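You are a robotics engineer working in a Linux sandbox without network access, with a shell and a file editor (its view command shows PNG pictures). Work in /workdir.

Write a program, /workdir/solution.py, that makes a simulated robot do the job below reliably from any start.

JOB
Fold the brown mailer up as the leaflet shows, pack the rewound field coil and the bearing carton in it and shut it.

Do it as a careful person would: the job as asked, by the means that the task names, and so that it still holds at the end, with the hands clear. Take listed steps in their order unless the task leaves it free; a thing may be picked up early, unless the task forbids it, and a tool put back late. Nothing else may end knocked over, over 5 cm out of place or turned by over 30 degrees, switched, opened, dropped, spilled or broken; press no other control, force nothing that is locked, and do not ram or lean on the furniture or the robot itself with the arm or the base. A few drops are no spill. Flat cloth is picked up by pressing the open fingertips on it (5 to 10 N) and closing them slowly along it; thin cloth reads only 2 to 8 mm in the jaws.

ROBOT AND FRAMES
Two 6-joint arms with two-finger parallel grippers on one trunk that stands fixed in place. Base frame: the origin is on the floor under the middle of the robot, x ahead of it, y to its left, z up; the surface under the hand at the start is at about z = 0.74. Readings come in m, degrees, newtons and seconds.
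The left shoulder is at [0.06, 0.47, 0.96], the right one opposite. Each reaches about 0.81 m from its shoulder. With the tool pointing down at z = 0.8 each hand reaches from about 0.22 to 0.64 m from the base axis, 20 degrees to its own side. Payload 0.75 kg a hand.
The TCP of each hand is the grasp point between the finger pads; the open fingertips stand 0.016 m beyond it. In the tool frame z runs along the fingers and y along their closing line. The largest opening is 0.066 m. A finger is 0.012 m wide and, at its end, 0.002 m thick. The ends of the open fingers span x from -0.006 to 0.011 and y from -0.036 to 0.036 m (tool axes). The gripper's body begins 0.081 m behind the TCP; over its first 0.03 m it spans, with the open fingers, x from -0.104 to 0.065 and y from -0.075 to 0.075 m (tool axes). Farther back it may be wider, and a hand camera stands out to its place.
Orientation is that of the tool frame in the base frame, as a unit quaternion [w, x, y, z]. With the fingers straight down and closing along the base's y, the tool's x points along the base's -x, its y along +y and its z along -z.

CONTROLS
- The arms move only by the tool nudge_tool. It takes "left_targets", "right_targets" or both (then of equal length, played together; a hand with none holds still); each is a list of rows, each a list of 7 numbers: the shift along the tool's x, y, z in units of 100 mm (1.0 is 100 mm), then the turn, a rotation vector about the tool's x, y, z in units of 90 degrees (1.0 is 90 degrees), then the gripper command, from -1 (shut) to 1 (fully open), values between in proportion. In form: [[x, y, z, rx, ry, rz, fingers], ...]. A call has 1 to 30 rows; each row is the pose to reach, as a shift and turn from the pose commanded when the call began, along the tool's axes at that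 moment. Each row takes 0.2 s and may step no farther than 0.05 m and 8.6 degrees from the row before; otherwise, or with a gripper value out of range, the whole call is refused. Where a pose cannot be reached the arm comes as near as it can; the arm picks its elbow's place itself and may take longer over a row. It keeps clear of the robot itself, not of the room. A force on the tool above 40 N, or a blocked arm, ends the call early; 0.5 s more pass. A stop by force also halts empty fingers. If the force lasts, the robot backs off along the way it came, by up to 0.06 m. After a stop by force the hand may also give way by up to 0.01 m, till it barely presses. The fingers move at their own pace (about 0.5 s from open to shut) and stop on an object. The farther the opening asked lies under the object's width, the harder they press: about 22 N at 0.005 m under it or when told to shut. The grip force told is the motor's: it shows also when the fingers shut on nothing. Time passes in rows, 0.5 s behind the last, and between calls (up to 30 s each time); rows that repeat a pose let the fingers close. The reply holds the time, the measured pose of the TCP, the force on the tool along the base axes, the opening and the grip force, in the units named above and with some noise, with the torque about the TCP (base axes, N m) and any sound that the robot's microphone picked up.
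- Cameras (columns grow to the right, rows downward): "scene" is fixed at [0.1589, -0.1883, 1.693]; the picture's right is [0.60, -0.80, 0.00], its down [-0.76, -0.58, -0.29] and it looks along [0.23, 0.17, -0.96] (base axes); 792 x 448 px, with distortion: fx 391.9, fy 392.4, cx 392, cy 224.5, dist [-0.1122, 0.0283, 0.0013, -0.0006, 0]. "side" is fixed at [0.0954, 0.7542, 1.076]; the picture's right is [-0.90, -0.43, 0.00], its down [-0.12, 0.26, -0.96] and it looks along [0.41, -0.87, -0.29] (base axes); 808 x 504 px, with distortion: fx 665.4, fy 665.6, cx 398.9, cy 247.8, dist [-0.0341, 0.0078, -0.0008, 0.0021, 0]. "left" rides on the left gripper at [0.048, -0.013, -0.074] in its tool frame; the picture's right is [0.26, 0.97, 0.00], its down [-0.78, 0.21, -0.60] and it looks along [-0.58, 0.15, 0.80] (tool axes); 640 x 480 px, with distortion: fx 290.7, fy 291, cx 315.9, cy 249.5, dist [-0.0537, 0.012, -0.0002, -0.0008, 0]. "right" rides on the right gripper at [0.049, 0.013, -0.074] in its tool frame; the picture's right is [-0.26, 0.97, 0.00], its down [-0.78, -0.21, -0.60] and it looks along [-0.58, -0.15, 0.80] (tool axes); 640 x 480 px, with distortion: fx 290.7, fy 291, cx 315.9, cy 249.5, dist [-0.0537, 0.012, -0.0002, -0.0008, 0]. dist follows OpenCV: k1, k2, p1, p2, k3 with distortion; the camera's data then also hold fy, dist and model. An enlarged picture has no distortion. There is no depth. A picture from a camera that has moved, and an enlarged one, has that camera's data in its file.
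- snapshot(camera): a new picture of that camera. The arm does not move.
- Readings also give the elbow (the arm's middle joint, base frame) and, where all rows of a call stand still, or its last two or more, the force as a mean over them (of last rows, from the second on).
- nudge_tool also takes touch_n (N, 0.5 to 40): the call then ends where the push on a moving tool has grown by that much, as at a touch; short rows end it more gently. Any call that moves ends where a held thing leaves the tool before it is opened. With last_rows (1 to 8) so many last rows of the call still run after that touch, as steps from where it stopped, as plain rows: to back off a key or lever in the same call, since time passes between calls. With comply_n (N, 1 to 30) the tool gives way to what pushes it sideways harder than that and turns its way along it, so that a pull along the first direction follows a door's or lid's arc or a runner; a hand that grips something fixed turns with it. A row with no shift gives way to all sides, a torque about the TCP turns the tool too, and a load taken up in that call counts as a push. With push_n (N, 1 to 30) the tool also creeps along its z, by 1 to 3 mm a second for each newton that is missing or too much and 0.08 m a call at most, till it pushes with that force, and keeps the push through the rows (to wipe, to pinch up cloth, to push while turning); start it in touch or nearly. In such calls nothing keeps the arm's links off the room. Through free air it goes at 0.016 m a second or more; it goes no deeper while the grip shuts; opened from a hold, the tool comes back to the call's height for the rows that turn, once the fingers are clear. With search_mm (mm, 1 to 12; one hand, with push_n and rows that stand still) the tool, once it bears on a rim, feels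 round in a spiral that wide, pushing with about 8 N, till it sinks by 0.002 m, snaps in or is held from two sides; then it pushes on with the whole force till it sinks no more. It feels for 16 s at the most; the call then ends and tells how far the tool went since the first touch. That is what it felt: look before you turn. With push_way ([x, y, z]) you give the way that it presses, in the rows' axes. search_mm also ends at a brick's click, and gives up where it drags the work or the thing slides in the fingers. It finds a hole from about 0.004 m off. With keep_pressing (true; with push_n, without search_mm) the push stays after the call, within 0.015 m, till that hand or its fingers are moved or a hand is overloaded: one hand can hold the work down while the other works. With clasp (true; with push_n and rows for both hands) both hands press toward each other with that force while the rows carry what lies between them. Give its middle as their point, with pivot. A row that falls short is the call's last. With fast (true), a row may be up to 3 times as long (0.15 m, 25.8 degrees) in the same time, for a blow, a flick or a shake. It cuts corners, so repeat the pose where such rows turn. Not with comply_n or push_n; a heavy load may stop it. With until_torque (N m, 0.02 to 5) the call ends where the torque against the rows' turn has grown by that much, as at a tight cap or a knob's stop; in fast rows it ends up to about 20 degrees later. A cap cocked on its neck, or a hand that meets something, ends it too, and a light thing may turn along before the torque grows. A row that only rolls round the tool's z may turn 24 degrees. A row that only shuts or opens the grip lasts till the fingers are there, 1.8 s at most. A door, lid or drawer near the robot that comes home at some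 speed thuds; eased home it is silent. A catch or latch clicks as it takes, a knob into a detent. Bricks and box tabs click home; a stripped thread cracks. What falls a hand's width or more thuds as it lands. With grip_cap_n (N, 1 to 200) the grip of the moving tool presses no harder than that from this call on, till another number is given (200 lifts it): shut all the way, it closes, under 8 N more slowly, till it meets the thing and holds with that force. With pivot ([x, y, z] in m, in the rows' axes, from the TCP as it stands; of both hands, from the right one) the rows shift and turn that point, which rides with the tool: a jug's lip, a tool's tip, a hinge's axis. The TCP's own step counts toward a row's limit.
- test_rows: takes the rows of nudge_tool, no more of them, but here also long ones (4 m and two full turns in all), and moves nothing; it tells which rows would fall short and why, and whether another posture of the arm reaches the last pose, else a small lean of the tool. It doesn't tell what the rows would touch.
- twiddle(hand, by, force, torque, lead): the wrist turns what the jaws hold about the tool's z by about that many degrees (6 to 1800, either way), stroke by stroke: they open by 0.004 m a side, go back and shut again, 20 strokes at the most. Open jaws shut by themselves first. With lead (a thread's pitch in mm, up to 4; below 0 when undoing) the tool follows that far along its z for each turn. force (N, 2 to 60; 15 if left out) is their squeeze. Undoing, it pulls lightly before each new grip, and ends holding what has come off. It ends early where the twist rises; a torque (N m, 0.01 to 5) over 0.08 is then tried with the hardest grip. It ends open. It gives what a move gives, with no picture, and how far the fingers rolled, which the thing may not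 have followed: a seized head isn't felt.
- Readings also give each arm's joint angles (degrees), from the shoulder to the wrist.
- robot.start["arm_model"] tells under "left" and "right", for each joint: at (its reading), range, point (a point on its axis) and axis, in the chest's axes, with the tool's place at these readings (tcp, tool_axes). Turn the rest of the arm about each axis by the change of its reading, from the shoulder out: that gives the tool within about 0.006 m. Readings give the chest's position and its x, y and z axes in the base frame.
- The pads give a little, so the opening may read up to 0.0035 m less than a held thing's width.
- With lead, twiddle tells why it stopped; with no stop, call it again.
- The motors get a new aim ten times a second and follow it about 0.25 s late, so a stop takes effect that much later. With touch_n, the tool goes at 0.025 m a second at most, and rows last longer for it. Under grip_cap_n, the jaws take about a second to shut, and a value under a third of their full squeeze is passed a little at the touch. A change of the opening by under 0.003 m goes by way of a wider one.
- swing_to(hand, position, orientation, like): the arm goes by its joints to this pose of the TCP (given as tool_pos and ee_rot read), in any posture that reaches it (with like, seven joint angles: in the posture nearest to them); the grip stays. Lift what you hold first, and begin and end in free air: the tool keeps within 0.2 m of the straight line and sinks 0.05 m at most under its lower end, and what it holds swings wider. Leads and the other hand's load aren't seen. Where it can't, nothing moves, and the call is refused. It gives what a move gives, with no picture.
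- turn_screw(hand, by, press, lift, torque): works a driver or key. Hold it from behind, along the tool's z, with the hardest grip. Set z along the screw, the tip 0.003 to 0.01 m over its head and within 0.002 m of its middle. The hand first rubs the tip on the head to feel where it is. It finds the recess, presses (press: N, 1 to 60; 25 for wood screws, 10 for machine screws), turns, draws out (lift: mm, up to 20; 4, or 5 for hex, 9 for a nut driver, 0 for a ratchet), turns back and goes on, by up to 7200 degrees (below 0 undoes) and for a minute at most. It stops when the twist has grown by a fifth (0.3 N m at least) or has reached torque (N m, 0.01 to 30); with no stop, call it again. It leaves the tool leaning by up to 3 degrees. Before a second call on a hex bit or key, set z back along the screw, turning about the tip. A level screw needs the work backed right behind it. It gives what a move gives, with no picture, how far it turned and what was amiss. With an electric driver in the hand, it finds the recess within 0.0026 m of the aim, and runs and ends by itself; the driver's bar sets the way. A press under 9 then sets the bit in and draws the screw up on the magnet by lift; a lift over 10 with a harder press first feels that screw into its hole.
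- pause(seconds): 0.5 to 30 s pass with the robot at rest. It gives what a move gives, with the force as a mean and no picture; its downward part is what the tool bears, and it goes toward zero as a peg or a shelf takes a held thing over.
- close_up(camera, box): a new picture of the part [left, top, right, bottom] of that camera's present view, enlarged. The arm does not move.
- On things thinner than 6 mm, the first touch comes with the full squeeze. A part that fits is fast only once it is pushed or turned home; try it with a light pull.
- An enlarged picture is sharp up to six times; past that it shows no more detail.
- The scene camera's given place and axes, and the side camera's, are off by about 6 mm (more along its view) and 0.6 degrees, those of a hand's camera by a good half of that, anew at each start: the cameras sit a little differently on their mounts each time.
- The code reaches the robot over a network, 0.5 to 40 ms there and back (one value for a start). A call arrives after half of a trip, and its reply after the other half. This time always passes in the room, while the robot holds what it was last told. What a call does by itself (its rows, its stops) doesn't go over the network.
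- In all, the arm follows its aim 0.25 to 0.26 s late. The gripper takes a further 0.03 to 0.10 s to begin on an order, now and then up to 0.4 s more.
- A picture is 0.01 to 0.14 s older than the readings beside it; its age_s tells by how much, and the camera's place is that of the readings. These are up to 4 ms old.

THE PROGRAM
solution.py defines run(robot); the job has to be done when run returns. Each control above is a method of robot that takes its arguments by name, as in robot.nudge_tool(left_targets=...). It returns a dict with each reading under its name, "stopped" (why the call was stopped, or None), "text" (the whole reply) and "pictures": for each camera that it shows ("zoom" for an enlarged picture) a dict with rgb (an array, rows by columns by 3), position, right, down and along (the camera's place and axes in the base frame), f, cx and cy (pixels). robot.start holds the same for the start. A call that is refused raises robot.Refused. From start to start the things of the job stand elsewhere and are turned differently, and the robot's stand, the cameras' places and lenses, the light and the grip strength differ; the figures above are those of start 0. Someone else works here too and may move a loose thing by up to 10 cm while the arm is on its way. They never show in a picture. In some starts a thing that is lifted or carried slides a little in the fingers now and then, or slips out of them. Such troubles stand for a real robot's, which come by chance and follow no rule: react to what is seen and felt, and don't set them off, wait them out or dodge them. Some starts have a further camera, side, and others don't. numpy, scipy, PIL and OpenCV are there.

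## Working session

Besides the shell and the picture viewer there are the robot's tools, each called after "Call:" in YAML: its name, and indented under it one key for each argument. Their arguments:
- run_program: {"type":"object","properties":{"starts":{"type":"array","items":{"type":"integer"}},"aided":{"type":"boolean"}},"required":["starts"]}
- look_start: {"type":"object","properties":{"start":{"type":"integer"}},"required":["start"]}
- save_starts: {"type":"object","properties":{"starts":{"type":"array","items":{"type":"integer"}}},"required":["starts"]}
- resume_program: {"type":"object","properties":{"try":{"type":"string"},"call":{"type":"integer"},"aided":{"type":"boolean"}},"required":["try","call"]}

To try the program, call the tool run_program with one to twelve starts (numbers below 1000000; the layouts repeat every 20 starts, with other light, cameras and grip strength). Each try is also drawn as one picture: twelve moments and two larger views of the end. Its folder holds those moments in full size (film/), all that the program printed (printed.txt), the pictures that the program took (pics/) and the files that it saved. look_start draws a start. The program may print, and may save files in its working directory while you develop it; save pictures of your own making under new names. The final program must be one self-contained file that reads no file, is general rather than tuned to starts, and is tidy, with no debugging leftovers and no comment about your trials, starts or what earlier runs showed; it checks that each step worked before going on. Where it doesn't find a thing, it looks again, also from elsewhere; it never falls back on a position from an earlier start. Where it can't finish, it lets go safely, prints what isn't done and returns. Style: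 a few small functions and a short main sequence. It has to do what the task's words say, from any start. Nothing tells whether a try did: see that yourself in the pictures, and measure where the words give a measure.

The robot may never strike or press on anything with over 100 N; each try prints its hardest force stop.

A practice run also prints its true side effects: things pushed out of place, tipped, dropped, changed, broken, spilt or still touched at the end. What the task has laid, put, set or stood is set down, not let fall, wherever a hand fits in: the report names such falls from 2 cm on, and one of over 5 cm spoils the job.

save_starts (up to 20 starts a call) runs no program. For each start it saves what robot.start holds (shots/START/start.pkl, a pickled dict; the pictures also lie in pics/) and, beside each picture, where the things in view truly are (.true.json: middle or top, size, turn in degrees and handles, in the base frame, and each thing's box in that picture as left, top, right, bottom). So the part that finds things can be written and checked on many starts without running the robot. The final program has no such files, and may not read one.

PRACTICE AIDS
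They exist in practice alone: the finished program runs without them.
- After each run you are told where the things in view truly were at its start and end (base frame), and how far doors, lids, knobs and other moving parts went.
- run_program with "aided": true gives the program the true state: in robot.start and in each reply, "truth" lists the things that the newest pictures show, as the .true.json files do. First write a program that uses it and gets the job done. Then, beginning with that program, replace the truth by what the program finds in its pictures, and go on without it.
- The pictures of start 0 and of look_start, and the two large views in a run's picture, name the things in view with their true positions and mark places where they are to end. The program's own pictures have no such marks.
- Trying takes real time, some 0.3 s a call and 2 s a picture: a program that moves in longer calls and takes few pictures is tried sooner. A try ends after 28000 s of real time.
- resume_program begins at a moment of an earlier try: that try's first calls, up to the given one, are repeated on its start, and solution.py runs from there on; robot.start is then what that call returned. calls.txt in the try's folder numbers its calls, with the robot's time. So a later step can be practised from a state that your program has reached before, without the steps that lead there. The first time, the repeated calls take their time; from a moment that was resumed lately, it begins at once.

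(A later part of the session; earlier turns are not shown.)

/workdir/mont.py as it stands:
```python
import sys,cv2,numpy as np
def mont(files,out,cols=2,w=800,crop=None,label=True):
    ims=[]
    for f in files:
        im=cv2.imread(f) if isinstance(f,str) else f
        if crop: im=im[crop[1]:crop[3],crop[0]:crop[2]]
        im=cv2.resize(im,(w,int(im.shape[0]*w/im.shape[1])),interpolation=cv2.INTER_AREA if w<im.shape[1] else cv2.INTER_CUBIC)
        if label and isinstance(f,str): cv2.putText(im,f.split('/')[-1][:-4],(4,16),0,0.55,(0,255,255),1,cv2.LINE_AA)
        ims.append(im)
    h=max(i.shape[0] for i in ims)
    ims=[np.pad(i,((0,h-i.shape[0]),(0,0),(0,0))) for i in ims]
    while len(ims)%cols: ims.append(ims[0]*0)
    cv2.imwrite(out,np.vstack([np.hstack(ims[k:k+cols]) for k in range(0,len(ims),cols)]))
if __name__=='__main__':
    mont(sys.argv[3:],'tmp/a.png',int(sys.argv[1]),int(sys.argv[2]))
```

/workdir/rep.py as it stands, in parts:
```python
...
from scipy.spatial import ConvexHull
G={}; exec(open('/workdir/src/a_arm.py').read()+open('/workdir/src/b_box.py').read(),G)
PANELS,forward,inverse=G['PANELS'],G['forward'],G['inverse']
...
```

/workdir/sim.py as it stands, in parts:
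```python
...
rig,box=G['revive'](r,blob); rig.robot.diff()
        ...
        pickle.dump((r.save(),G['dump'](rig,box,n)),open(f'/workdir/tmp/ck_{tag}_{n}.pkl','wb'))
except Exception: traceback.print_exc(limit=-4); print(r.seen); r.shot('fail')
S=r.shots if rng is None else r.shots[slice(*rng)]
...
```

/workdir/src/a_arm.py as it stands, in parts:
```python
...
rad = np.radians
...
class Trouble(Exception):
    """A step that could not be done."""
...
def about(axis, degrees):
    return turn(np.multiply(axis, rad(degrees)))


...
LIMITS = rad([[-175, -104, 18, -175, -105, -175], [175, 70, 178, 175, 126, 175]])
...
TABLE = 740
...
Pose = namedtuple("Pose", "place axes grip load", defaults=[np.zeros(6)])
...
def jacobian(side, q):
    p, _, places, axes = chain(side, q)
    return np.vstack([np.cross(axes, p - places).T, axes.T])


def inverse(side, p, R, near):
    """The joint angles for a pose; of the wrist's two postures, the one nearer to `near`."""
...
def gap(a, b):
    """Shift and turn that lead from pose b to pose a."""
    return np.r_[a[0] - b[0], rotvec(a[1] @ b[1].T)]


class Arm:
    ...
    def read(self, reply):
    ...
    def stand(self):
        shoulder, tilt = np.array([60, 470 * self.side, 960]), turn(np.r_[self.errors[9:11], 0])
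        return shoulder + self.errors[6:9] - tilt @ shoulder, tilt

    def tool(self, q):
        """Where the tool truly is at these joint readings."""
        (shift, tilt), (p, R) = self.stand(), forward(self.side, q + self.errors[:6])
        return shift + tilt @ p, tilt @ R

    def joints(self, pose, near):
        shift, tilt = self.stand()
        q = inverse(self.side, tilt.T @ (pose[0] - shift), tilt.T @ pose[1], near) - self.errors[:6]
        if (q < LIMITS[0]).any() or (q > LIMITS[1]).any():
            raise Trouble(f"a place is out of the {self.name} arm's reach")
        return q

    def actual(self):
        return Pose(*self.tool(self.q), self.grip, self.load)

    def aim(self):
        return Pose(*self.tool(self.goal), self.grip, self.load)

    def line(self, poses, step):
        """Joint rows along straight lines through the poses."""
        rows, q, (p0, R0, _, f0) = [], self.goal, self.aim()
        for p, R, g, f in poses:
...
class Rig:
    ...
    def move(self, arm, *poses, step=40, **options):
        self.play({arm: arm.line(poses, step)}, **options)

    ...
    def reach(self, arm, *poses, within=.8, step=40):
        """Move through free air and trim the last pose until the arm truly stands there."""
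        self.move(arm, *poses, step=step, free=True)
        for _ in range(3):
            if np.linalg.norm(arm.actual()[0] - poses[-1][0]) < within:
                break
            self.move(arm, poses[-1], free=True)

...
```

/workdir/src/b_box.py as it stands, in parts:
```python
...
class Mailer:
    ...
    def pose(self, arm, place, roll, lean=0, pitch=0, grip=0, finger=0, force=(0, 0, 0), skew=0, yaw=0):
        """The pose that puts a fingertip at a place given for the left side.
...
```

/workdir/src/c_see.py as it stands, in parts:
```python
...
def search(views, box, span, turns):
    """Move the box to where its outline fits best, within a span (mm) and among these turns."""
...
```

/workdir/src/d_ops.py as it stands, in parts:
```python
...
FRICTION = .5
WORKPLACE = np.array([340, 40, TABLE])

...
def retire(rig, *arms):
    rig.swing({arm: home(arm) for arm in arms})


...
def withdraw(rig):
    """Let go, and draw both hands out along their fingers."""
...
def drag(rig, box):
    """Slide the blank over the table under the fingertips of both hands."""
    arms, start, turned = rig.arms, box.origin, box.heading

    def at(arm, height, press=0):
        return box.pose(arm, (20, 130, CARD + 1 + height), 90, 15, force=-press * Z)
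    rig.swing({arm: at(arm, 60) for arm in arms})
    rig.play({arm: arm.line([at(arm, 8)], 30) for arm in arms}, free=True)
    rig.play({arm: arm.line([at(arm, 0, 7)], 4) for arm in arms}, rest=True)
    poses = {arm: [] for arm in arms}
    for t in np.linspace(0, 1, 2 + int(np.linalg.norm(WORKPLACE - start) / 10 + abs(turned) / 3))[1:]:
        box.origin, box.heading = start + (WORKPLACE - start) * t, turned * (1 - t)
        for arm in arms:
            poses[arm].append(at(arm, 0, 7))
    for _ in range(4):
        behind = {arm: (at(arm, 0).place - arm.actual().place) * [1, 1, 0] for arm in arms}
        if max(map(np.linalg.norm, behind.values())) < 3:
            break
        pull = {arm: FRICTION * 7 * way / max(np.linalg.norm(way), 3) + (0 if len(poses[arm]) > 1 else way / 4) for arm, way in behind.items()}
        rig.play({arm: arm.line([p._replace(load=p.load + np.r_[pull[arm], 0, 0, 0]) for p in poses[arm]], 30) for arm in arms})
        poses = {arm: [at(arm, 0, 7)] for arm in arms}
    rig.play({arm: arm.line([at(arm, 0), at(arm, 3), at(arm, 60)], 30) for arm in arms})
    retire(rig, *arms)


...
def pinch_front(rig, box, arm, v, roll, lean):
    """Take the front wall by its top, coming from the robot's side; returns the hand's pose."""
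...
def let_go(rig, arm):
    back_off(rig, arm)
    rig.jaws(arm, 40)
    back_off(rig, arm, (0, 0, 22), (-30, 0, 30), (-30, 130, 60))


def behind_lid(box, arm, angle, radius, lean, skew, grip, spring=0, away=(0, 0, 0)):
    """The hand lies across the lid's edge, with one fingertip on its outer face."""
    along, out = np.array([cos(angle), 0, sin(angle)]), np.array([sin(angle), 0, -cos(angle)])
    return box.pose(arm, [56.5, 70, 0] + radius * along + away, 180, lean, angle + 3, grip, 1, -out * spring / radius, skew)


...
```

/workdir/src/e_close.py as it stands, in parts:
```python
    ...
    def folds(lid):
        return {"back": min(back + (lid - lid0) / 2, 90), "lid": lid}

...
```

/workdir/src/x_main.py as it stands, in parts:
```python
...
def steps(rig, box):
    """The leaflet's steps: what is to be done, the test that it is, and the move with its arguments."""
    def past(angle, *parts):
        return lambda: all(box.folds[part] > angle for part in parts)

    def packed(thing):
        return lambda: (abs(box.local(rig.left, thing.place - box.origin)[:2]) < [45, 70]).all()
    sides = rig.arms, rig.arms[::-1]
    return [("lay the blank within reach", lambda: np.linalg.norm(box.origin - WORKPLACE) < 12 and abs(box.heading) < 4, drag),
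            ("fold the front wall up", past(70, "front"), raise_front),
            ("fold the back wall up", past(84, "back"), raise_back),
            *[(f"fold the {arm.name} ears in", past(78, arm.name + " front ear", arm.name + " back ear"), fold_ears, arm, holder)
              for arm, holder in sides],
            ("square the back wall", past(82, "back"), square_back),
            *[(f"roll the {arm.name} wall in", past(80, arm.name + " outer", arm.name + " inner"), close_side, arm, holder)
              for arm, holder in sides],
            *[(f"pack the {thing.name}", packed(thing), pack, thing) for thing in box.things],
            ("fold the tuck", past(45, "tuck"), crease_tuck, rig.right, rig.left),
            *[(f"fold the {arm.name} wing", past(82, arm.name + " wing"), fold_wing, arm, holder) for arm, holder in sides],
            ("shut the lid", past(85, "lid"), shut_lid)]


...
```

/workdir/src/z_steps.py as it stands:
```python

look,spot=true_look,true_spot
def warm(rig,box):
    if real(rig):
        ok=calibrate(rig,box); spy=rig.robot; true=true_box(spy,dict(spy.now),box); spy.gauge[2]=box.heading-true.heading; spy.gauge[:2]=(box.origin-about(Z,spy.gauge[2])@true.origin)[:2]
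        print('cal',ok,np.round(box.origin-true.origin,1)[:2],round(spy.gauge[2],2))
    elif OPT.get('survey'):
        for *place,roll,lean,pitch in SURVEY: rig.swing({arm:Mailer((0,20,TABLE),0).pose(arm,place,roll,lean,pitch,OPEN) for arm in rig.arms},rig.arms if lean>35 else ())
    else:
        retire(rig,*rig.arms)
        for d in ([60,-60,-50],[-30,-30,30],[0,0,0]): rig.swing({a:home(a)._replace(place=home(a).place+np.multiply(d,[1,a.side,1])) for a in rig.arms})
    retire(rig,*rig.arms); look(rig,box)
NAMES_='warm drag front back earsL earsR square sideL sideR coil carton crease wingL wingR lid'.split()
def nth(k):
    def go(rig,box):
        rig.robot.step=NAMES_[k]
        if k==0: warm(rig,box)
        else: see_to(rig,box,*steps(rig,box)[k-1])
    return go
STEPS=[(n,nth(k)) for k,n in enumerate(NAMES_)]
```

```bash
cd /workdir && timeout 560 python3 sim.py back back mu=.5 mc=.4 v=1 leaf=660 edge=150 2>&1 | cut -c1-150 | head -48
```

```text
Traceback (most recent call last):
  File "/workdir/sim.py", line 15, in <module>
    t=r.d.time; r.seen={}; r.near={}; r.low=[np.array([[0,0,999.]])]; r.q4=180; f(rig,box)
                                                                                ~^^^^^^^^^
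  File "/tmp/dev.py", line 1225, in go
    else: see_to(rig,box,*steps(rig,box)[k-1])
          ~~~~~~^^^^^^^^^^^^^^^^^^^^^^^^^^^^^^
  File "/tmp/dev.py", line 1124, in see_to
    raise Trouble(f"could not {name}")
Trouble: could not fold the back wall up
56 t125 R30 tip(164,-147,132.1) e(-0.1,-0.0,-0.1) op66.0 | 
57 t126 R3 tip(142,-154,116.1) e(-0.1,-0.1,-0.1) op66.0 | 
58 t127 R3 tip(142,-133,56.1) e(-0.5,0.4,-0.0) op66.0 | 
59 t129 L5 tip(-93,150,110.7) e(0.4,-0.2,0.2) op50.0 | 
60 t131 L9 tip(-63,-46,47.4) e(-0.0,3.9,-3.1) op50.0 | 
61 t132 L2 tip(-62,-51,51.3) e(0.7,-0.6,0.7) op50.0 | 
62 t133 L2 tip(-62,-51,51.4) e(1.0,-0.8,0.9) op3.6 | F=83 at=(351,30,1,h4,t0)
63 t134 L2 tip(-62,-51,51.4) e(1.0,-0.8,0.9) op3.6 | 
64 t135 L2 tip(-50,-35,114.6) e(1.9,0.1,0.2) op3.6 | B=2 L=1 lw=2 at=(353,37,47,h3,t13)
65 t136 R5 tip(141,-53,36.1) e(-0.7,0.5,-0.1) op66.0 | lw=1 at=(352,37,47,h3,t13)
66 t137 L2 tip(-60,-48,61.4) e(2.5,0.5,0.8) op3.7 | F=87 lo=1 rw=3 at=(352,32,12,h6,t5)
67 t138 L1 tip(-60,-48,61.2) e(2.5,0.6,0.6) op3.7 | lo=2 lt=1 li=1
68 t139 L2 tip(-62,-49,61.2) e(0.2,-0.3,0.5) op40.0 | F=82 B=1 at=(352,32,10,h6,t6)
69 t140 L7 tip(-83,82,121.4) e(0.5,-1.1,0.8) op40.0 | at=(352,32,10,h6,t7)
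70 t144 L14 tip(-18,-30,100.0) e(0.5,-0.3,0.7) op-1.0 | 
71 t145 L4 tip(-17,-31,12.2) e(0.7,-0.8,0.9) op-1.0 | 
72 t146 L3 tip(-17,-31,6.6) e(1.0,-0.6,2.3) op-1.1 | B=6 L=2 lo=0 rw=7 at=(353,32,5,h6,t4)
73 t147 L1 tip(-17,-30,5.3) e(1.0,-0.1,1.0) op-1.2 | B=9 L=3 rw=9 at=(353,33,3,h6,t2)
74 t151 R20 tip(18,-74,80.4) e(4.9,-3.5,-0.2) op46.3 | B=102 L=5 rw=1 at=(350,31,1,h5,t0)
75 t156 | B=103 L=4
76 t160 R17 tip(97,-171,92.7) e(1.2,-1.6,-0.1) op46.0 | B=50 L=0 at=(350,31,0,h5,t0)
77 t162 L6 tip(-20,80,104.7) e(0.2,-0.7,0.4) op-1.0 | at=(350,31,1,h5,t0)
78 t168 L29 tip(16,241,144.7) e(0.1,-0.6,0.3) op66.0 R29 tip(-18,-262,144.4) e(0.0,-0.1,-0.0) op66.0 | 
-- look 78 back (350,31,5) F=82 B=50
79 t174 L27 tip(0,179,95.0) e(0.1,-0.6,0.3) op66.0 | 
80 t176 L4 tip(-0,180,11.9) e(-0.1,-0.4,0.1) op66.0 | 
81 t177 L3 tip(-1,181,4.7) e(-1.1,1.0,-0.0) op66.0 | B=49 lt=0 li=0
82 t177 L1 tip(-1,181,4.6) e(-1.1,1.0,-0.0) op66.0 | 
83 t184 R30 tip(185,-141,161.1) e(0.1,-0.2,-0.0) op46.0 | 
84 t186 R7 tip(110,-184,119.8) e(0.1,-0.4,0.0) op46.0 | 
fold the back wall up: a place is out of the right arm's reach
85 t187 L2 tip(-1,181,4.6) e(0.0,0.0,-0.0) op66.0 | 
86 t188 L4 tip(-5,206,126.1) e(-4.0,4.2,-9.8) op66.0 | at=(350,32,1,h5,t0)
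87 t189 R2 tip(110,-184,119.8) e(-0.0,-0.0,-0.0) op58.0 | 
88 t190 R3 tip(131,-242,141.8) e(0.8,-2.3,-4.8) op58.0 | 
89 t196 L30 tip(4,230,129.5) e(-4.4,2.9,-9.5) op66.0 R30 tip(138,-267,150.6) e(20.0,0.2,-0.7) op66.0 | 
90 t200 L13 tip(18,244,135.4) e(-3.4,3.1,-9.1) op66.0 R13 tip(-23,-264,140.9) e(0.3,-1.3,-3.5) op66.0 | 
-- look 90 back (350,32,5) F=82 B=49
```

```bash
cd /workdir && cat > ed.py <<'E'
def sub(f,a,b,n=1):
    f=f if '/' in f or '.' in f else {'a':'src/a_arm.py','b':'src/b_box.py','c':'src/c_see.py','d':'src/d_ops.py','e':'src/e_close.py','x':'src/x_main.py','y':'src/y_dev.py','z':'src/z_steps.py'}[f]
    s=open(f).read(); assert s.count(a)>=1,(f,a); assert n==0 or s.count(a)==1,('many',f,a); open(f,'w').write(s.replace(a,b))
def fun(f,name,new):
    import re
    f={'a':'src/a_arm.py','b':'src/b_box.py','c':'src/c_see.py','d':'src/d_ops.py','e':'src/e_close.py','x':'src/x_main.py','y':'src/y_dev.py','z':'src/z_steps.py'}.get(f,f)
    s=open(f).read(); m=re.search(r'^( *)(def|class) '+name+r'\b.*\n(?:(?:\1 .*)?\n)*',s,re.M); assert m,name
    tail=len(m.group(0))-len(m.group(0).rstrip('\n')); open(f,'w').write(s[:m.start()]+(new.strip('\n')+'\n'*tail if new else '')+s[m.end():])
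E
python3 - <<'E'
from ed import *
fun('a','joints','''
    def joints(self, pose, near):
        """The joint readings for a pose; where a joint would pass its limit, the hand leans a little instead."""
        shift, tilt = self.stand()
        q = inverse(self.side, tilt.T @ (pose[0] - shift), tilt.T @ pose[1], near) - self.errors[:6]
        for _ in range(4):
            over = q - np.clip(q, *LIMITS)
            if not over.any():
                break
            rows = np.vstack([np.diag([1] * 3 + [20] * 3) @ jacobian(self.side, q), np.diag(1e4 * (over != 0))])
            q -= np.linalg.lstsq(rows, np.r_[np.zeros(6), 1e4 * over], rcond=None)[0]
        miss = gap(self.tool(q), pose)
        if np.linalg.norm(miss[:3]) > 5 or np.linalg.norm(miss[3:]) > rad(12):
            raise Trouble(f"a place is out of the {self.name} arm's reach")
        return q
''')
sub('d','WORKPLACE = np.array([340, 40, TABLE])','WORKPLACE, HEADING = np.array([337, 40, TABLE]), -2')
sub('d','abs(turned) / 3','abs(HEADING - turned) / 3')
sub('d','turned * (1 - t)','turned + (HEADING - turned) * t')
sub('d','def behind_lid','''def slide(rig, box):
    """Take the mailer by its front wall, and bring it back to the workplace."""
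    arm, R = rig.left, about(Z, HEADING - box.heading)
    held = pinch_front(rig, box, arm, 18, 270, 12)
    rig.reach(arm, Pose(WORKPLACE + R @ (held.place - box.origin) + Z, R @ held.axes, 0), step=20, within=2)
    box.origin, box.heading = WORKPLACE.copy(), HEADING
    let_go(rig, arm)
    retire(rig, arm)


def behind_lid''')
sub('x','''("lay the blank within reach", lambda: np.linalg.norm(box.origin - WORKPLACE) < 12 and abs(box.heading) < 4, drag),
            ''','')
fun('x','see_to','''
def attempt(rig, box, move, *arguments):
    """Make a move and look at what came of it."""
    try:
        move(rig, box, *arguments)
    except Trouble as trouble:
        print(f"{move.__name__}: {trouble}")
        withdraw(rig)
    look(rig, box)


def settle(rig, box):
    """Bring the mailer to where both hands can reach all of it."""
    for _ in range(4):
        if np.linalg.norm(box.origin - WORKPLACE) < 18 and abs(box.heading - HEADING) < 5.5 or box.folds["lid"] > 20:
            return
        attempt(rig, box, slide if box.folds["front"] > 60 else drag)


def see_to(rig, box, name, done, move, *arguments):
    for _ in range(5):
        if done():
            return
        settle(rig, box)
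        attempt(rig, box, move, *arguments)
    if not done():
        raise Trouble(f"could not {name}")
''')
sub('z',"'warm drag front","'warm front")
E
timeout 570 python3 sim.py warm lid mu=.5 mc=.4 v=0 x=350 y=80 a=15 leaf=660 edge=150 o="dict(survey=1)" 2>&1 | cut -c1-330
```

```text
Traceback (most recent call last):
  File "/workdir/sim.py", line 15, in <module>
    t=r.d.time; r.seen={}; r.near={}; r.low=[np.array([[0,0,999.]])]; r.q4=180; f(rig,box)
                                                                                ~^^^^^^^^^
  File "/tmp/dev.py", line 1255, in go
    else: see_to(rig,box,*steps(rig,box)[k-1])
          ~~~~~~^^^^^^^^^^^^^^^^^^^^^^^^^^^^^^
  File "/tmp/dev.py", line 1154, in see_to
    raise Trouble(f"could not {name}")
Trouble: could not fold the back wall up
== warm 41s q4>0 at=(350,80,1,h15,t0) 
     
    near: 
    low: left [374, 293, 98] right [374, -252, 98]
== front 68s q4>21 F=82 lfe=-1 rfe=-1 rbe=1 rw=1 at=(346,35,1,h2,t0) 
    R outer / R-f1 7.4; R outer / R-f-1 7.4; L outer / L-f1 9.9; L outer / L-f-1 9.7; floor / L-f1 20.8; front / L-f-1 16.0; L-f-1 / table 21.1; front l / L-f-1 3.8; front / L-f1 20.2; floor / R-f1 7.3; floor / R-f-1 7.5 
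    near: L-rail / slab 11@78; front r / R-rail 4@101
    low: left [335, 273, 60] right [326, -171, 60]
slide: the fingers missed the front wall
slide: a place is out of the left arm's reach
slide: a place is out of the left arm's reach
slide: a place is out of the left arm's reach
raise_back: a place is out of the left arm's reach
{'front / left-finger1': np.float64(13.347387932087731), 'front / left-finger-1': np.float64(12.171010649212459), 'front r / left-finger-1': np.float64(11.299910193093377), 'front r / left-finger1': np.float64(4.981123706758453), 'right back ear / right-cube': 0, 'right-rail / table': 0, 'right wing / right-finger-1': np.float64
```

```bash
cd /workdir && timeout 560 python3 sim.py back back mu=.5 mc=.4 v=1 leaf=660 edge=150 2>/dev/null | cut -c1-150 | sed -n 22,75p
```

```text
69 t158 L29 tip(11,237,144.3) e(-0.3,-0.2,-0.1) op66.0 R29 tip(-4,-268,144.4) e(0.1,-0.1,-0.0) op66.0 | 
-- look 69 back (346,37,4) F=82 B=50
70 t164 L26 tip(-93,150,110.7) e(0.2,-0.1,0.1) op50.0 | 
71 t166 L7 tip(-65,22,47.8) e(-1.6,3.7,-2.7) op50.0 | 
72 t166 L2 tip(-63,17,51.0) e(0.4,-0.6,0.5) op50.0 | 
73 t167 L2 tip(-62,17,51.3) e(0.9,-0.9,0.7) op3.6 | F=83 B=49
74 t168 L2 tip(-62,17,51.3) e(0.9,-0.9,0.7) op3.6 | 
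75 t169 L2 tip(-68,27,52.5) e(1.6,-0.8,1.0) op3.6 | B=48 lt=0 at=(337,40,1,h-2,t1)
76 t170 L2 tip(-68,28,52.4) e(1.5,-0.6,0.8) op3.6 | 
77 t171 L1 tip(-62,18,52.3) e(1.4,-0.3,0.7) op3.6 | 
78 t172 L2 tip(-63,17,52.0) e(-0.1,-0.6,0.5) op40.0 | F=82 at=(337,41,1,h-2,t0)
79 t174 L7 tip(-98,146,111.8) e(-0.3,-0.8,0.2) op40.0 | 
80 t179 L26 tip(4,232,144.4) e(-0.5,-0.4,0.0) op66.0 | 
-- look 80 back (337,41,-2) F=82 B=48
81 t185 L26 tip(-0,179,95.0) e(-0.0,-0.7,0.3) op66.0 | 
82 t186 L4 tip(-0,179,11.9) e(-0.0,-0.5,0.2) op66.0 | 
83 t187 L3 tip(-1,181,4.6) e(-1.2,0.8,-0.1) op66.0 | at=(337,40,1,h-2,t0)
84 t188 L1 tip(-1,181,4.6) e(-1.1,0.8,-0.1) op66.0 | 
85 t195 R30 tip(139,-165,125.7) e(0.1,-0.2,-0.0) op46.0 | 
86 t196 R3 tip(112,-183,118.3) e(0.1,-0.2,-0.0) op46.0 | 
87 t197 R6 tip(108,-72,70.2) e(-1.4,1.1,-0.0) op46.0 | 
88 t199 R6 tip(68,-75,87.3) e(2.4,-0.8,1.0) op46.1 | B=68 L=1
89 t201 R5 tip(27,-76,75.2) e(-0.0,0.5,1.1) op46.2 | B=95 L=3 lt=-1 at=(335,40,1,h-2,t0)
90 t202 R5 tip(2,-80,50.2) e(-1.0,1.3,1.9) op46.3 | B=120 li=1 at=(334,40,1,h-3,t0)
91 t204 R5 tip(-1,-82,29.5) e(8.4,2.8,8.5) op46.6 | B=136 L=2 lbe=-3 rbe=-6 at=(332,40,0,h-3,t0)
92 t216 | rbe=-7 rw=1 at=(331,40,0,h-4,t0)
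93 t220 R17 tip(52,-175,99.1) e(0.8,-0.7,-0.1) op46.0 | B=77 L=0 lbe=-1 lt=0 li=0 rbe=-1 rw=0 at=(331,39,1,h-4,t0)
94 t221 L4 tip(-0,180,94.4) e(-0.3,-0.0,-0.3) op66.0 | at=(331,39,1,h-3,t0)
95 t227 L30 tip(-2,214,127.0) e(-0.2,0.2,-0.2) op66.0 R30 tip(22,-273,144.4) e(0.2,-0.2,-0.0) op66.0 | 
96 t229 L8 tip(6,232,144.2) e(-0.1,0.2,-0.2) op66.0 R8 tip(22,-273,144.4) e(0.2,-0.2,-0.0) op66.0 | B=76
-- look 96 back (331,39,-3) F=82 B=76 lbe=-1 rbe=-1
97 t235 L26 tip(0,180,94.9) e(0.0,-0.4,0.2) op66.0 | 
98 t236 L4 tip(-0,180,11.8) e(-0.0,-0.3,0.1) op66.0 | 
99 t238 L3 tip(-1,181,4.7) e(-0.8,0.7,-0.0) op66.0 | 
100 t238 L1 tip(-1,181,4.6) e(-0.7,0.7,-0.1) op66.0 | at=(331,39,1,h-4,t0)
101 t244 R29 tip(73,-184,136.3) e(0.0,-0.1,0.0) op46.0 | 
102 t246 R6 tip(69,-74,86.4) e(-0.5,0.3,0.0) op46.0 | 
103 t248 R6 tip(36,-76,78.3) e(3.2,-0.6,1.3) op46.1 | B=90 L=1
104 t249 R5 tip(13,-79,62.1) e(1.7,0.1,1.5) op46.1 | B=109 L=2 at=(330,39,1,h-4,t0)
105 t251 R5 tip(-2,-81,41.5) e(-0.7,1.0,1.7) op46.2 | B=129 lt=-1 li=1
106 t252 R5 tip(-1,-82,28.7) e(8.4,2.4,7.8) op46.6 | B=136 lbe=-4 lw=0 rbe=-6 at=(326,39,0,h-5,t0)
107 t264 | lw=1 rbe=-7 at=(325,38,0,h-5,t0)
108 t268 R17 tip(52,-175,99.1) e(0.7,-0.5,-0.0) op46.0 | B=80 L=0 lbe=-1 lw=0 lt=0 li=0 rbe=-1 at=(324,38,1,h-6,t0)
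109 t270 L4 tip(-0,180,94.4) e(-0.4,-0.0,-0.3) op66.0 | 
110 t276 L30 tip(-1,220,131.1) e(-0.2,0.2,-0.2) op66.0 R30 tip(35,-270,144.4) e(0.2,-0.2,-0.0) op66.0 | B=79
111 t278 L6 tip(4,234,144.3) e(-0.2,0.2,-0.1) op66.0 R6 tip(35,-270,144.4) e(0.2,-0.2,-0.0) op66.0 | 
-- look 111 back (324,38,-6) F=82 B=79 lbe=-1 rbe=-1
112 t283 L25 tip(0,180,94.9) e(0.0,-0.3,0.2) op66.0 | 
113 t285 L4 tip(-0,180,11.8) e(-0.0,-0.2,0.1) op66.0 | 
114 t286 L3 tip(-1,181,4.7) e(-0.8,0.8,-0.0) op66.0 | B=78
115 t286 L1 tip(-1,181,4.6) e(-0.7,0.8,-0.1) op66.0 | 
116 t292 R28 tip(68,-184,136.5) e(0.0,-0.0,0.1) op46.0 | 
117 t294 R6 tip(65,-74,86.2) e(-0.2,0.1,0.0) op46.0 | 
118 t296 R6 tip(33,-77,76.7) e(3.5,-0.5,1.3) op46.1 | B=92 L=1
```

```bash
cd /workdir && sed -i "s/print(r.seen); r.shot('fail')/print({k:round(float(v),1) for k,v in r.seen.items() if v>.02}); r.shot('fail')/" sim.py && timeout 560 python3 sim.py back back mu=.5 mc=.4 v=0 leaf=660 edge=150 2>/dev/null | cut -c1-1200; grep -h "B=1[34]" runs/02[6-9]*/printed.txt | cut -c1-160 | head
```

```text
slide: the fingers missed the front wall
slide: a place is out of the left arm's reach
slide: a place is out of the left arm's reach
slide: a place is out of the left arm's reach
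raise_back: a place is out of the left arm's reach
{'front / left-finger1': 13.3, 'front / left-finger-1': 12.2, 'front r / left-finger-1': 11.3, 'front r / left-finger1': 5.0, 'right wing / right-finger-1': 2.6, 'floor / left-finger-1': 12.7, 'floor / left-finger1': 1.8, 'lid / right-finger-1': 7.5, 'front l / left-finger1': 11.0, 'front l / left-finger-1': 3.2, 'left inner / left-finger1': 7.2, 'left inner / left-finger-1': 6.7, 'right back ear / right-finger1': 1.6, 'back / right-finger-1': 6.8, 'left-rail / slab': 211.3}
89 t165 R5 tip(-14,-87,22.9) e(-4.0,-2.2,2.4) op45.6 | B=138 lbe=-3 rbe=-10 at=(335,40,0,h0,t0)
90 t178 | B=139 lbe=-6 rbe=-11 at=(335,40,1,h0,t0)
```

```bash
cd /workdir && sed -i 's/past(84, "back")/past(74, "back")/' src/x_main.py && timeout 570 python3 sim.py back lid mu=.5 mc=.4 v=0 leaf=660 edge=150 2>&1 | cut -c1-430
```

```text
Traceback (most recent call last):
  File "/workdir/sim.py", line 15, in <module>
    t=r.d.time; r.seen={}; r.near={}; r.low=[np.array([[0,0,999.]])]; r.q4=180; f(rig,box)
                                                                                ~^^^^^^^^^
  File "/tmp/dev.py", line 1255, in go
    else: see_to(rig,box,*steps(rig,box)[k-1])
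          ~~~~~~^^^^^^^^^^^^^^^^^^^^^^^^^^^^^^
  File "/tmp/dev.py", line 1154, in see_to
    raise Trouble(f"could not {name}")
Trouble: could not square the back wall
== back 120s q4>0 F=82 B=76 lbe=-1 lw=1 rfe=-1 rbe=-1 at=(331,39,1,h-3,t0) 
    front / L-f1 13.3; front / L-f-1 12.2; front r / L-f-1 11.3; front r / L-f1 5.0; R wing / R-f-1 2.6; floor / L-f-1 12.7; floor / L-f1 1.8; lid / R-f-1 6.1; front l / L-f1 11.0; front l / L-f-1 3.2; L inner / L-f1 5.0; L inner / L-f-1 6.7; R back ear / R-f1 1.5 
    near: R back ear / R-cube 7@126; R-rail / table 6@137; L-cube / lid 1@146; R wing / R-rail 3@218; R inner / R-cube 9@202; R top / R-cube 7@203; R-cube / table 8@203; R inner / R-rail 8@216
    low: left [369, 357, 72] right [507, -161, 15]
== earsL 118s q4>1 F=91 B=66 L=-1 lfe=87 lbe=90 lw=-1 rfe=-19 at=(349,39,0,h-2,t0) 
    floor / R-f1 95.1; L back ear / L-f-1 1.8; floor / R-f-1 172.4; L back ear / L-f1 9.5; front / R-f1 5063.2; front r / R-f1 3774.0; front / R-f-1 4668.8; front r / R-f-1 3496.9; R front ear / R-rail 132.1; L front ear / L-rail 107.0; L front ear / L-f-1 4.9; L front ear / L-f1 16.0; front / L-f1 10.8; front l / L-f-1 10.8; front / L-f-1 10.1; front l / L-f1 4.2 
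    near: L front ear / L-cube 1@249; L wing / L-rail 4@280; R front ear / R-rail -0@249; L front ear / L-rail -1@249
    low: left [289, 270, 49] right None
== earsR 59s q4>1 F=91 B=73 lfe=87 lbe=90 lw=-1 rfe=87 rbe=84 at=(349,39,1,h-2,t0) 
    floor / L-f1 5.1; floor / L-f-1 16.3; R back ear / R-f1 2.5; R back ear / R-f-1 3.1; R front ear / R-f-1 1.8; front l / L-f1 1.5; R front ear / R-f1 1.7 
    near: L front ear / L-rail 5@384; R front ear / R-rail 9@377; R wing / R-rail 0@398
    low: left None right [330, -160, 32]
{'front r / left-finger1': 0.7, 'floor / left-finger1': 5.5, 'floor / left-finger-1': 16.6, 'lid / right-finger-1': 4.1, 'right wing / right-finger-1': 1.7}
```

```bash
cd /workdir && timeout 560 python3 sim.py earsL earsL mu=.5 mc=.4 v=1 leaf=660 edge=150 2>&1 | cut -c1-150 | head -24; grep -v "^ *$" runs/030*/printed.txt | cut -c1-150 | head -24
```

```text
97 t233 R14 tip(-16,-25,99.1) e(-0.7,0.2,-0.2) op-1.0 | 
98 t234 R4 tip(-15,-25,11.1) e(-0.1,-0.2,-0.2) op-1.0 | 
99 t235 R3 tip(-16,-26,4.2) e(-0.5,-1.0,-0.1) op-1.1 | at=(331,39,0,h-4,t0)
100 t236 R1 tip(-16,-26,4.2) e(-0.5,-1.0,-0.1) op-1.1 | at=(331,40,0,h-4,t0)
101 t242 L27 tip(79,170,120.6) e(-0.4,-0.1,-0.1) op-1.0 | 
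102 t243 L5 tip(76,127,40.8) e(-0.3,-0.1,-0.1) op-1.0 | lbe=1
103 t245 L7 tip(33,123,42.1) e(1.7,1.5,-0.3) op-1.1 | B=92 lbe=40 at=(331,40,1,h-4,t0)
104 t247 L7 tip(20,88,39.4) e(3.2,1.4,1.3) op-1.0 | B=90 lbe=101 at=(331,40,0,h-4,t0)
105 t249 L6 tip(59,81,34.5) e(26.5,23.0,4.7) op-1.0 | F=158 B=66 lfe=-40 lbe=119 lw=0 lo=3 rfe=-43 rbe=0 at=(352,35,23,h2,t20)
106 t259 | F=164 B=62 lfe=-82 lbe=144 lo=0 rfe=-82 at=(335,46,0,h3,t0)
107 t261 L9 tip(21,162,67.8) e(0.2,-0.3,0.0) op-1.0 | lfe=-83 lbe=90 rfe=-83
108 t262 L4 tip(-79,170,120.9) e(0.3,-0.1,0.2) op-1.0 | 
109 t264 L5 tip(-76,127,40.8) e(-0.1,0.1,-0.0) op-1.0 | 
110 t266 L7 tip(-29,120,43.9) e(2.1,-1.5,1.4) op-1.0 | 
111 t268 L7 tip(-15,99,34.9) e(1.9,12.2,-3.0) op-1.2 | F=165 B=63 lfe=-90 rfe=-84 at=(335,45,0,h2,t0)
112 t269 L6 tip(-12,94,21.8) e(19.4,35.6,-7.4) op-1.2 | F=167 B=64 rfe=-89 at=(336,40,0,h2,t0)
113 t279 | F=168 B=63 lo=1 rfe=-90 at=(334,40,0,h2,t0)
114 t282 L9 tip(-20,162,67.7) e(0.2,-0.1,-0.1) op-1.0 | lo=0 at=(333,41,0,h2,t0)
115 t283 R6 tip(-18,-135,104.2) e(0.3,0.0,-0.1) op-1.0 | F=104 B=64 L=-1 lfe=-19 rfe=-19 at=(353,31,1,h8,t0)
116 t289 L27 tip(4,234,144.4) e(-0.1,-0.0,-0.0) op66.0 R27 tip(35,-270,144.4) e(-0.1,0.0,0.0) op66.0 | F=103 lw=-1 at=(358,34,0,h5,t0)
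-- look 116 earsL (358,34,5) F=103 B=64 L=-1 lfe=-19 lbe=90 lw=-1 rfe=-19
117 t295 L27 tip(-78,150,110.5) e(0.2,-0.3,0.2) op50.0 | 
118 t297 L7 tip(-48,18,50.4) e(0.4,0.1,0.1) op50.0 | B=65
119 t298 L2 tip(-50,16,51.0) e(-2.2,-2.0,0.7) op3.6 | F=89 at=(365,32,1,h5,t0)
inferred {'front': 81, 'back': -280, 'right outer': 0}
98 t195 R14 tip(-14,-24,100.4) e(0.5,0.8,1.1) op0.1 | F=83 B=81 L=1 rfe=-14 rbe=-1 rw=1 at=(338,38,1,h1,t0)
99 t196 R4 tip(-14,-25,12.5) e(0.5,-0.5,1.2) op0.1 | 
100 t198 R3 tip(-16,-26,4.9) e(-1.1,-1.3,0.6) op0.1 | at=(338,39,0,h1,t0)
101 t198 R1 tip(-16,-26,4.8) e(-1.2,-1.3,0.6) op0.1 | 
102 t203 L21 tip(76,171,94.9) e(-2.6,-1.6,0.3) op0.0 | 
103 t205 L4 tip(77,128,24.8) e(-0.6,-0.0,0.1) op0.0 | lbe=2
104 t206 L7 tip(36,122,30.6) e(0.4,-0.0,-1.4) op0.0 | B=91 lbe=41
105 t208 L7 tip(21,87,36.0) e(0.8,0.1,1.3) op0.0 | B=88 lbe=101
106 t210 L6 tip(40,58,33.5) e(3.6,0.9,1.4) op0.0 | B=76 lbe=145
107 t221 | B=74 lbe=146
108 t223 L9 tip(26,160,73.8) e(1.5,-1.6,-0.3) op0.0 | lbe=87
109 t224 L4 tip(-84,169,96.0) e(1.5,1.4,2.0) op0.0 | 
110 t226 L4 tip(-84,122,22.0) e(1.0,-0.9,-2.0) op0.0 | lfe=-11
111 t228 L7 tip(-42,124,30.4) e(-2.0,-1.2,-0.4) op0.0 | F=84 lfe=36
112 t230 L7 tip(-20,88,34.4) e(-0.7,-1.1,0.5) op0.0 | lfe=99
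113 t232 L6 tip(-42,54,31.4) e(-6.2,-3.2,-0.1) op0.0 | F=74 lfe=157
114 t242 | lfe=158
115 t244 L9 tip(-23,159,73.7) e(0.6,-3.3,0.4) op0.0 | lfe=94
116 t246 R6 tip(-25,-134,103.7) e(-0.0,0.7,-0.6) op0.1 | 
117 t251 L21 tip(13,233,144.4) e(-1.5,0.2,-0.3) op65.9 R21 tip(16,-272,144.2) e(0.2,0.3,-0.5) op65.9 | 
== earsL 117 lbe=87 lw=1 rw=1 at=(338,39,0,h1,t0)
inferred {'front': 81, 'back': -286, 'right outer': 0}
120 t254 L14 tip(-14,26,100.5) e(0.8,1.2,1.1) op0.0 | 
```

```bash
cd /workdir && for d in runs/03[0-7]*; do echo $d $(grep -c "52 - a / 6" $d/solution.py) $(grep "^==" $d/printed.txt | cut -d' ' -f2 | tr '\n' ' '); done; grep -v "^ *$" runs/033*/printed.txt | cut -c1-150 | head -44; timeout 560 python3 sim.py earsL earsL mu=.5 mc=.4 v=0 leaf=660 edge=150 film=1 rng="(56,68)" views="((130,25),)" span=.36 >/dev/null 2>&1
```

```text
runs/030_start0 0 earsL earsR
runs/031_start0 1 earsL earsR curlL sideL
runs/032_start0 1 square curlL sideL
runs/033_start0 1 back2 earsL earsR square curlL sideL
runs/034_start0 1 sideL
runs/035_start0 1 sideL curlR sideR
runs/036_start0 1 sideR
runs/037_start0 1 coil carton crease wings
inferred {'front': 81, 'back': 56, 'right outer': 0}
80 t146 L27 tip(-0,180,93.5) e(-0.4,0.1,-1.2) op65.8 | at=(352,41,0,h5,t0)
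81 t148 L4 tip(-1,181,11.1) e(-0.5,0.8,-0.7) op65.8 | 
82 t149 L3 tip(-1,182,5.2) e(-1.1,1.8,0.6) op65.8 | lt=0 li=0 at=(352,41,1,h5,t0)
83 t150 L1 tip(-1,182,5.2) e(-1.0,1.8,0.6) op65.8 | 
84 t156 R30 tip(124,-166,134.2) e(-0.8,-0.2,-1.8) op45.7 | rw=1
85 t157 R3 tip(100,-183,125.1) e(-0.9,-0.3,-0.5) op45.7 | 
86 t159 R6 tip(99,-71,77.2) e(0.3,2.0,0.2) op45.7 | B=56 L=1
87 t161 R6 tip(53,-76,79.6) e(-2.1,-1.5,-5.3) op45.6 | B=76
88 t163 R5 tip(16,-80,66.1) e(-5.8,-2.2,-4.1) op45.7 | B=101 rfe=-14 at=(348,40,1,h4,t0)
89 t164 R5 tip(-11,-83,39.4) e(-11.7,-1.1,-6.1) op46.2 | B=132
90 t166 R5 tip(-7,-88,27.2) e(3.2,-3.4,6.6) op47.2 | B=140 lbe=-6 rbe=-6 at=(347,40,0,h4,t0)
91 t178 | B=144 lbe=-18 rbe=-18 at=(346,39,1,h3,t0)
92 t182 R17 tip(52,-177,97.0) e(1.0,-1.8,-2.2) op45.5 | lbe=-7 rbe=-7
93 t184 L4 tip(-0,182,94.2) e(-0.3,1.7,-0.5) op65.9 | 
94 t190 L30 tip(6,216,129.4) e(-1.3,1.3,-0.5) op65.9 R30 tip(-27,-274,145.9) e(-0.2,0.1,1.2) op65.6 | 
95 t192 L7 tip(15,231,143.7) e(-1.6,1.9,-1.0) op65.9 R7 tip(-28,-274,145.9) e(-0.5,0.0,1.2) op65.6 | 
inferred {'front': 82, 'back': 85, 'right outer': 0}
== back2 97 lfe=-14 lbe=-7 lw=1 rw=1 at=(346,39,1,h3,t0)
inferred {'front': 82, 'back': 85, 'right outer': 0}
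100 t196 R15 tip(-14,-25,99.9) e(0.5,-0.3,0.6) op0.2 | F=83 B=85
101 t197 R4 tip(-15,-26,11.3) e(-0.0,-0.6,0.0) op0.2 | 
102 t199 R3 tip(-17,-25,5.1) e(-1.5,-0.4,0.8) op0.2 | at=(346,39,0,h3,t0)
103 t199 R1 tip(-17,-25,4.9) e(-1.6,-0.5,0.6) op0.2 | 
104 t204 L22 tip(80,166,120.8) e(-2.7,-1.8,0.2) op0.0 | 
105 t206 L5 tip(79,125,40.4) e(-0.9,0.1,-0.3) op0.0 | 
106 t208 L7 tip(37,126,41.4) e(3.7,2.8,-0.9) op0.0 | B=94 lbe=30
107 t210 L7 tip(19,86,40.6) e(2.2,-1.3,2.1) op0.0 | B=92 lbe=104 at=(345,39,0,h3,t0)
108 t212 L6 tip(36,59,30.3) e(4.1,1.2,0.5) op0.0 | B=79 lbe=147
109 t222 | B=78 lbe=148
110 t224 L9 tip(22,160,68.5) e(1.3,-2.2,0.6) op0.0 | B=77 lbe=88
111 t226 L4 tip(-85,166,122.8) e(1.7,1.6,2.3) op0.0 | 
112 t227 L5 tip(-85,121,38.8) e(-0.2,-0.3,-1.7) op0.0 | 
113 t229 L7 tip(-39,124,42.2) e(-2.0,-1.8,-0.1) op0.0 | F=88 lfe=36
114 t231 L7 tip(-17,89,39.3) e(-0.4,-0.7,0.4) op0.0 | lfe=100
115 t233 L6 tip(-37,54,30.3) e(-5.3,-3.5,0.5) op0.0 | F=77 lfe=152
116 t244 | lfe=153
117 t246 L9 tip(-19,159,67.8) e(1.0,-3.4,0.0) op0.0 | lfe=91 lw=0
118 t248 R6 tip(-32,-133,103.2) e(-0.5,0.9,-1.1) op0.2 | 
119 t253 L22 tip(16,233,145.3) e(-1.0,-0.1,0.6) op65.8 R22 tip(-10,-272,144.0) e(1.1,-1.0,-0.7) op66.2 | 
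== earsL 119 lbe=88 rw=1 at=(345,39,0,h3,t0)
inferred {'front': 82, 'back': 77, 'right outer': 0}
122 t256 L14 tip(-15,26,99.8) e(0.0,0.9,0.5) op0.0 | 
123 t258 L4 tip(-12,26,12.7) e(3.2,0.5,1.4) op0.0 | 
```

View /workdir/tmp/a.png

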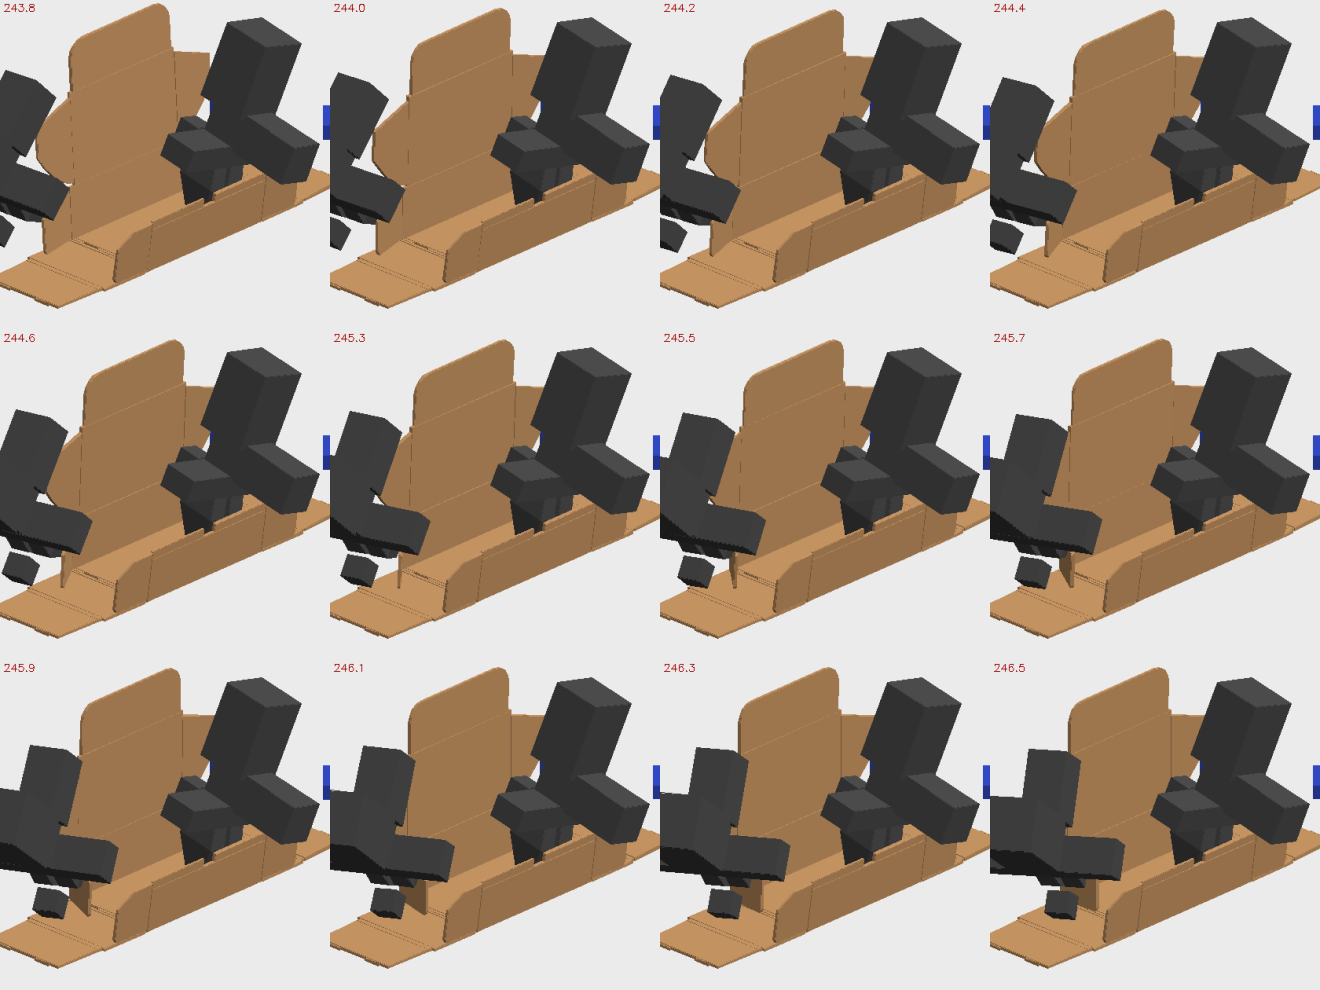

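```bash
cd /workdir && timeout 570 python3 sim.py sideL lid mu=.5 mc=.4 v=0 leaf=660 edge=150 x=337 y=40 a=-2 tag="'b'" set="{'front':86,'back':88,' ear':88}" 2>&1 | cut -c1-430
```

```text
Traceback (most recent call last):
  File "/workdir/sim.py", line 15, in <module>
    t=r.d.time; r.seen={}; r.near={}; r.low=[np.array([[0,0,999.]])]; r.q4=180; f(rig,box)
                                                                                ~^^^^^^^^^
  File "/tmp/dev.py", line 1255, in go
    else: see_to(rig,box,*steps(rig,box)[k-1])
          ~~~~~~^^^^^^^^^^^^^^^^^^^^^^^^^^^^^^
  File "/tmp/dev.py", line 1154, in see_to
    raise Trouble(f"could not {name}")
Trouble: could not roll the left wall in
{'front / right-finger1': 15.3, 'front r / right-finger1': 20.7, 'front / right-finger-1': 20.2, 'front r / right-finger-1': 17.3, 'left inner / left-finger-1': 53.8, 'left inner tab-1 / left-finger-1': 0.7, 'left inner tab-1 / left-finger1': 0.6, 'left inner / left-finger1': 17.3, 'left outer / left-finger-1': 26.3, 'left-rail / right-cube': 35.9}
```

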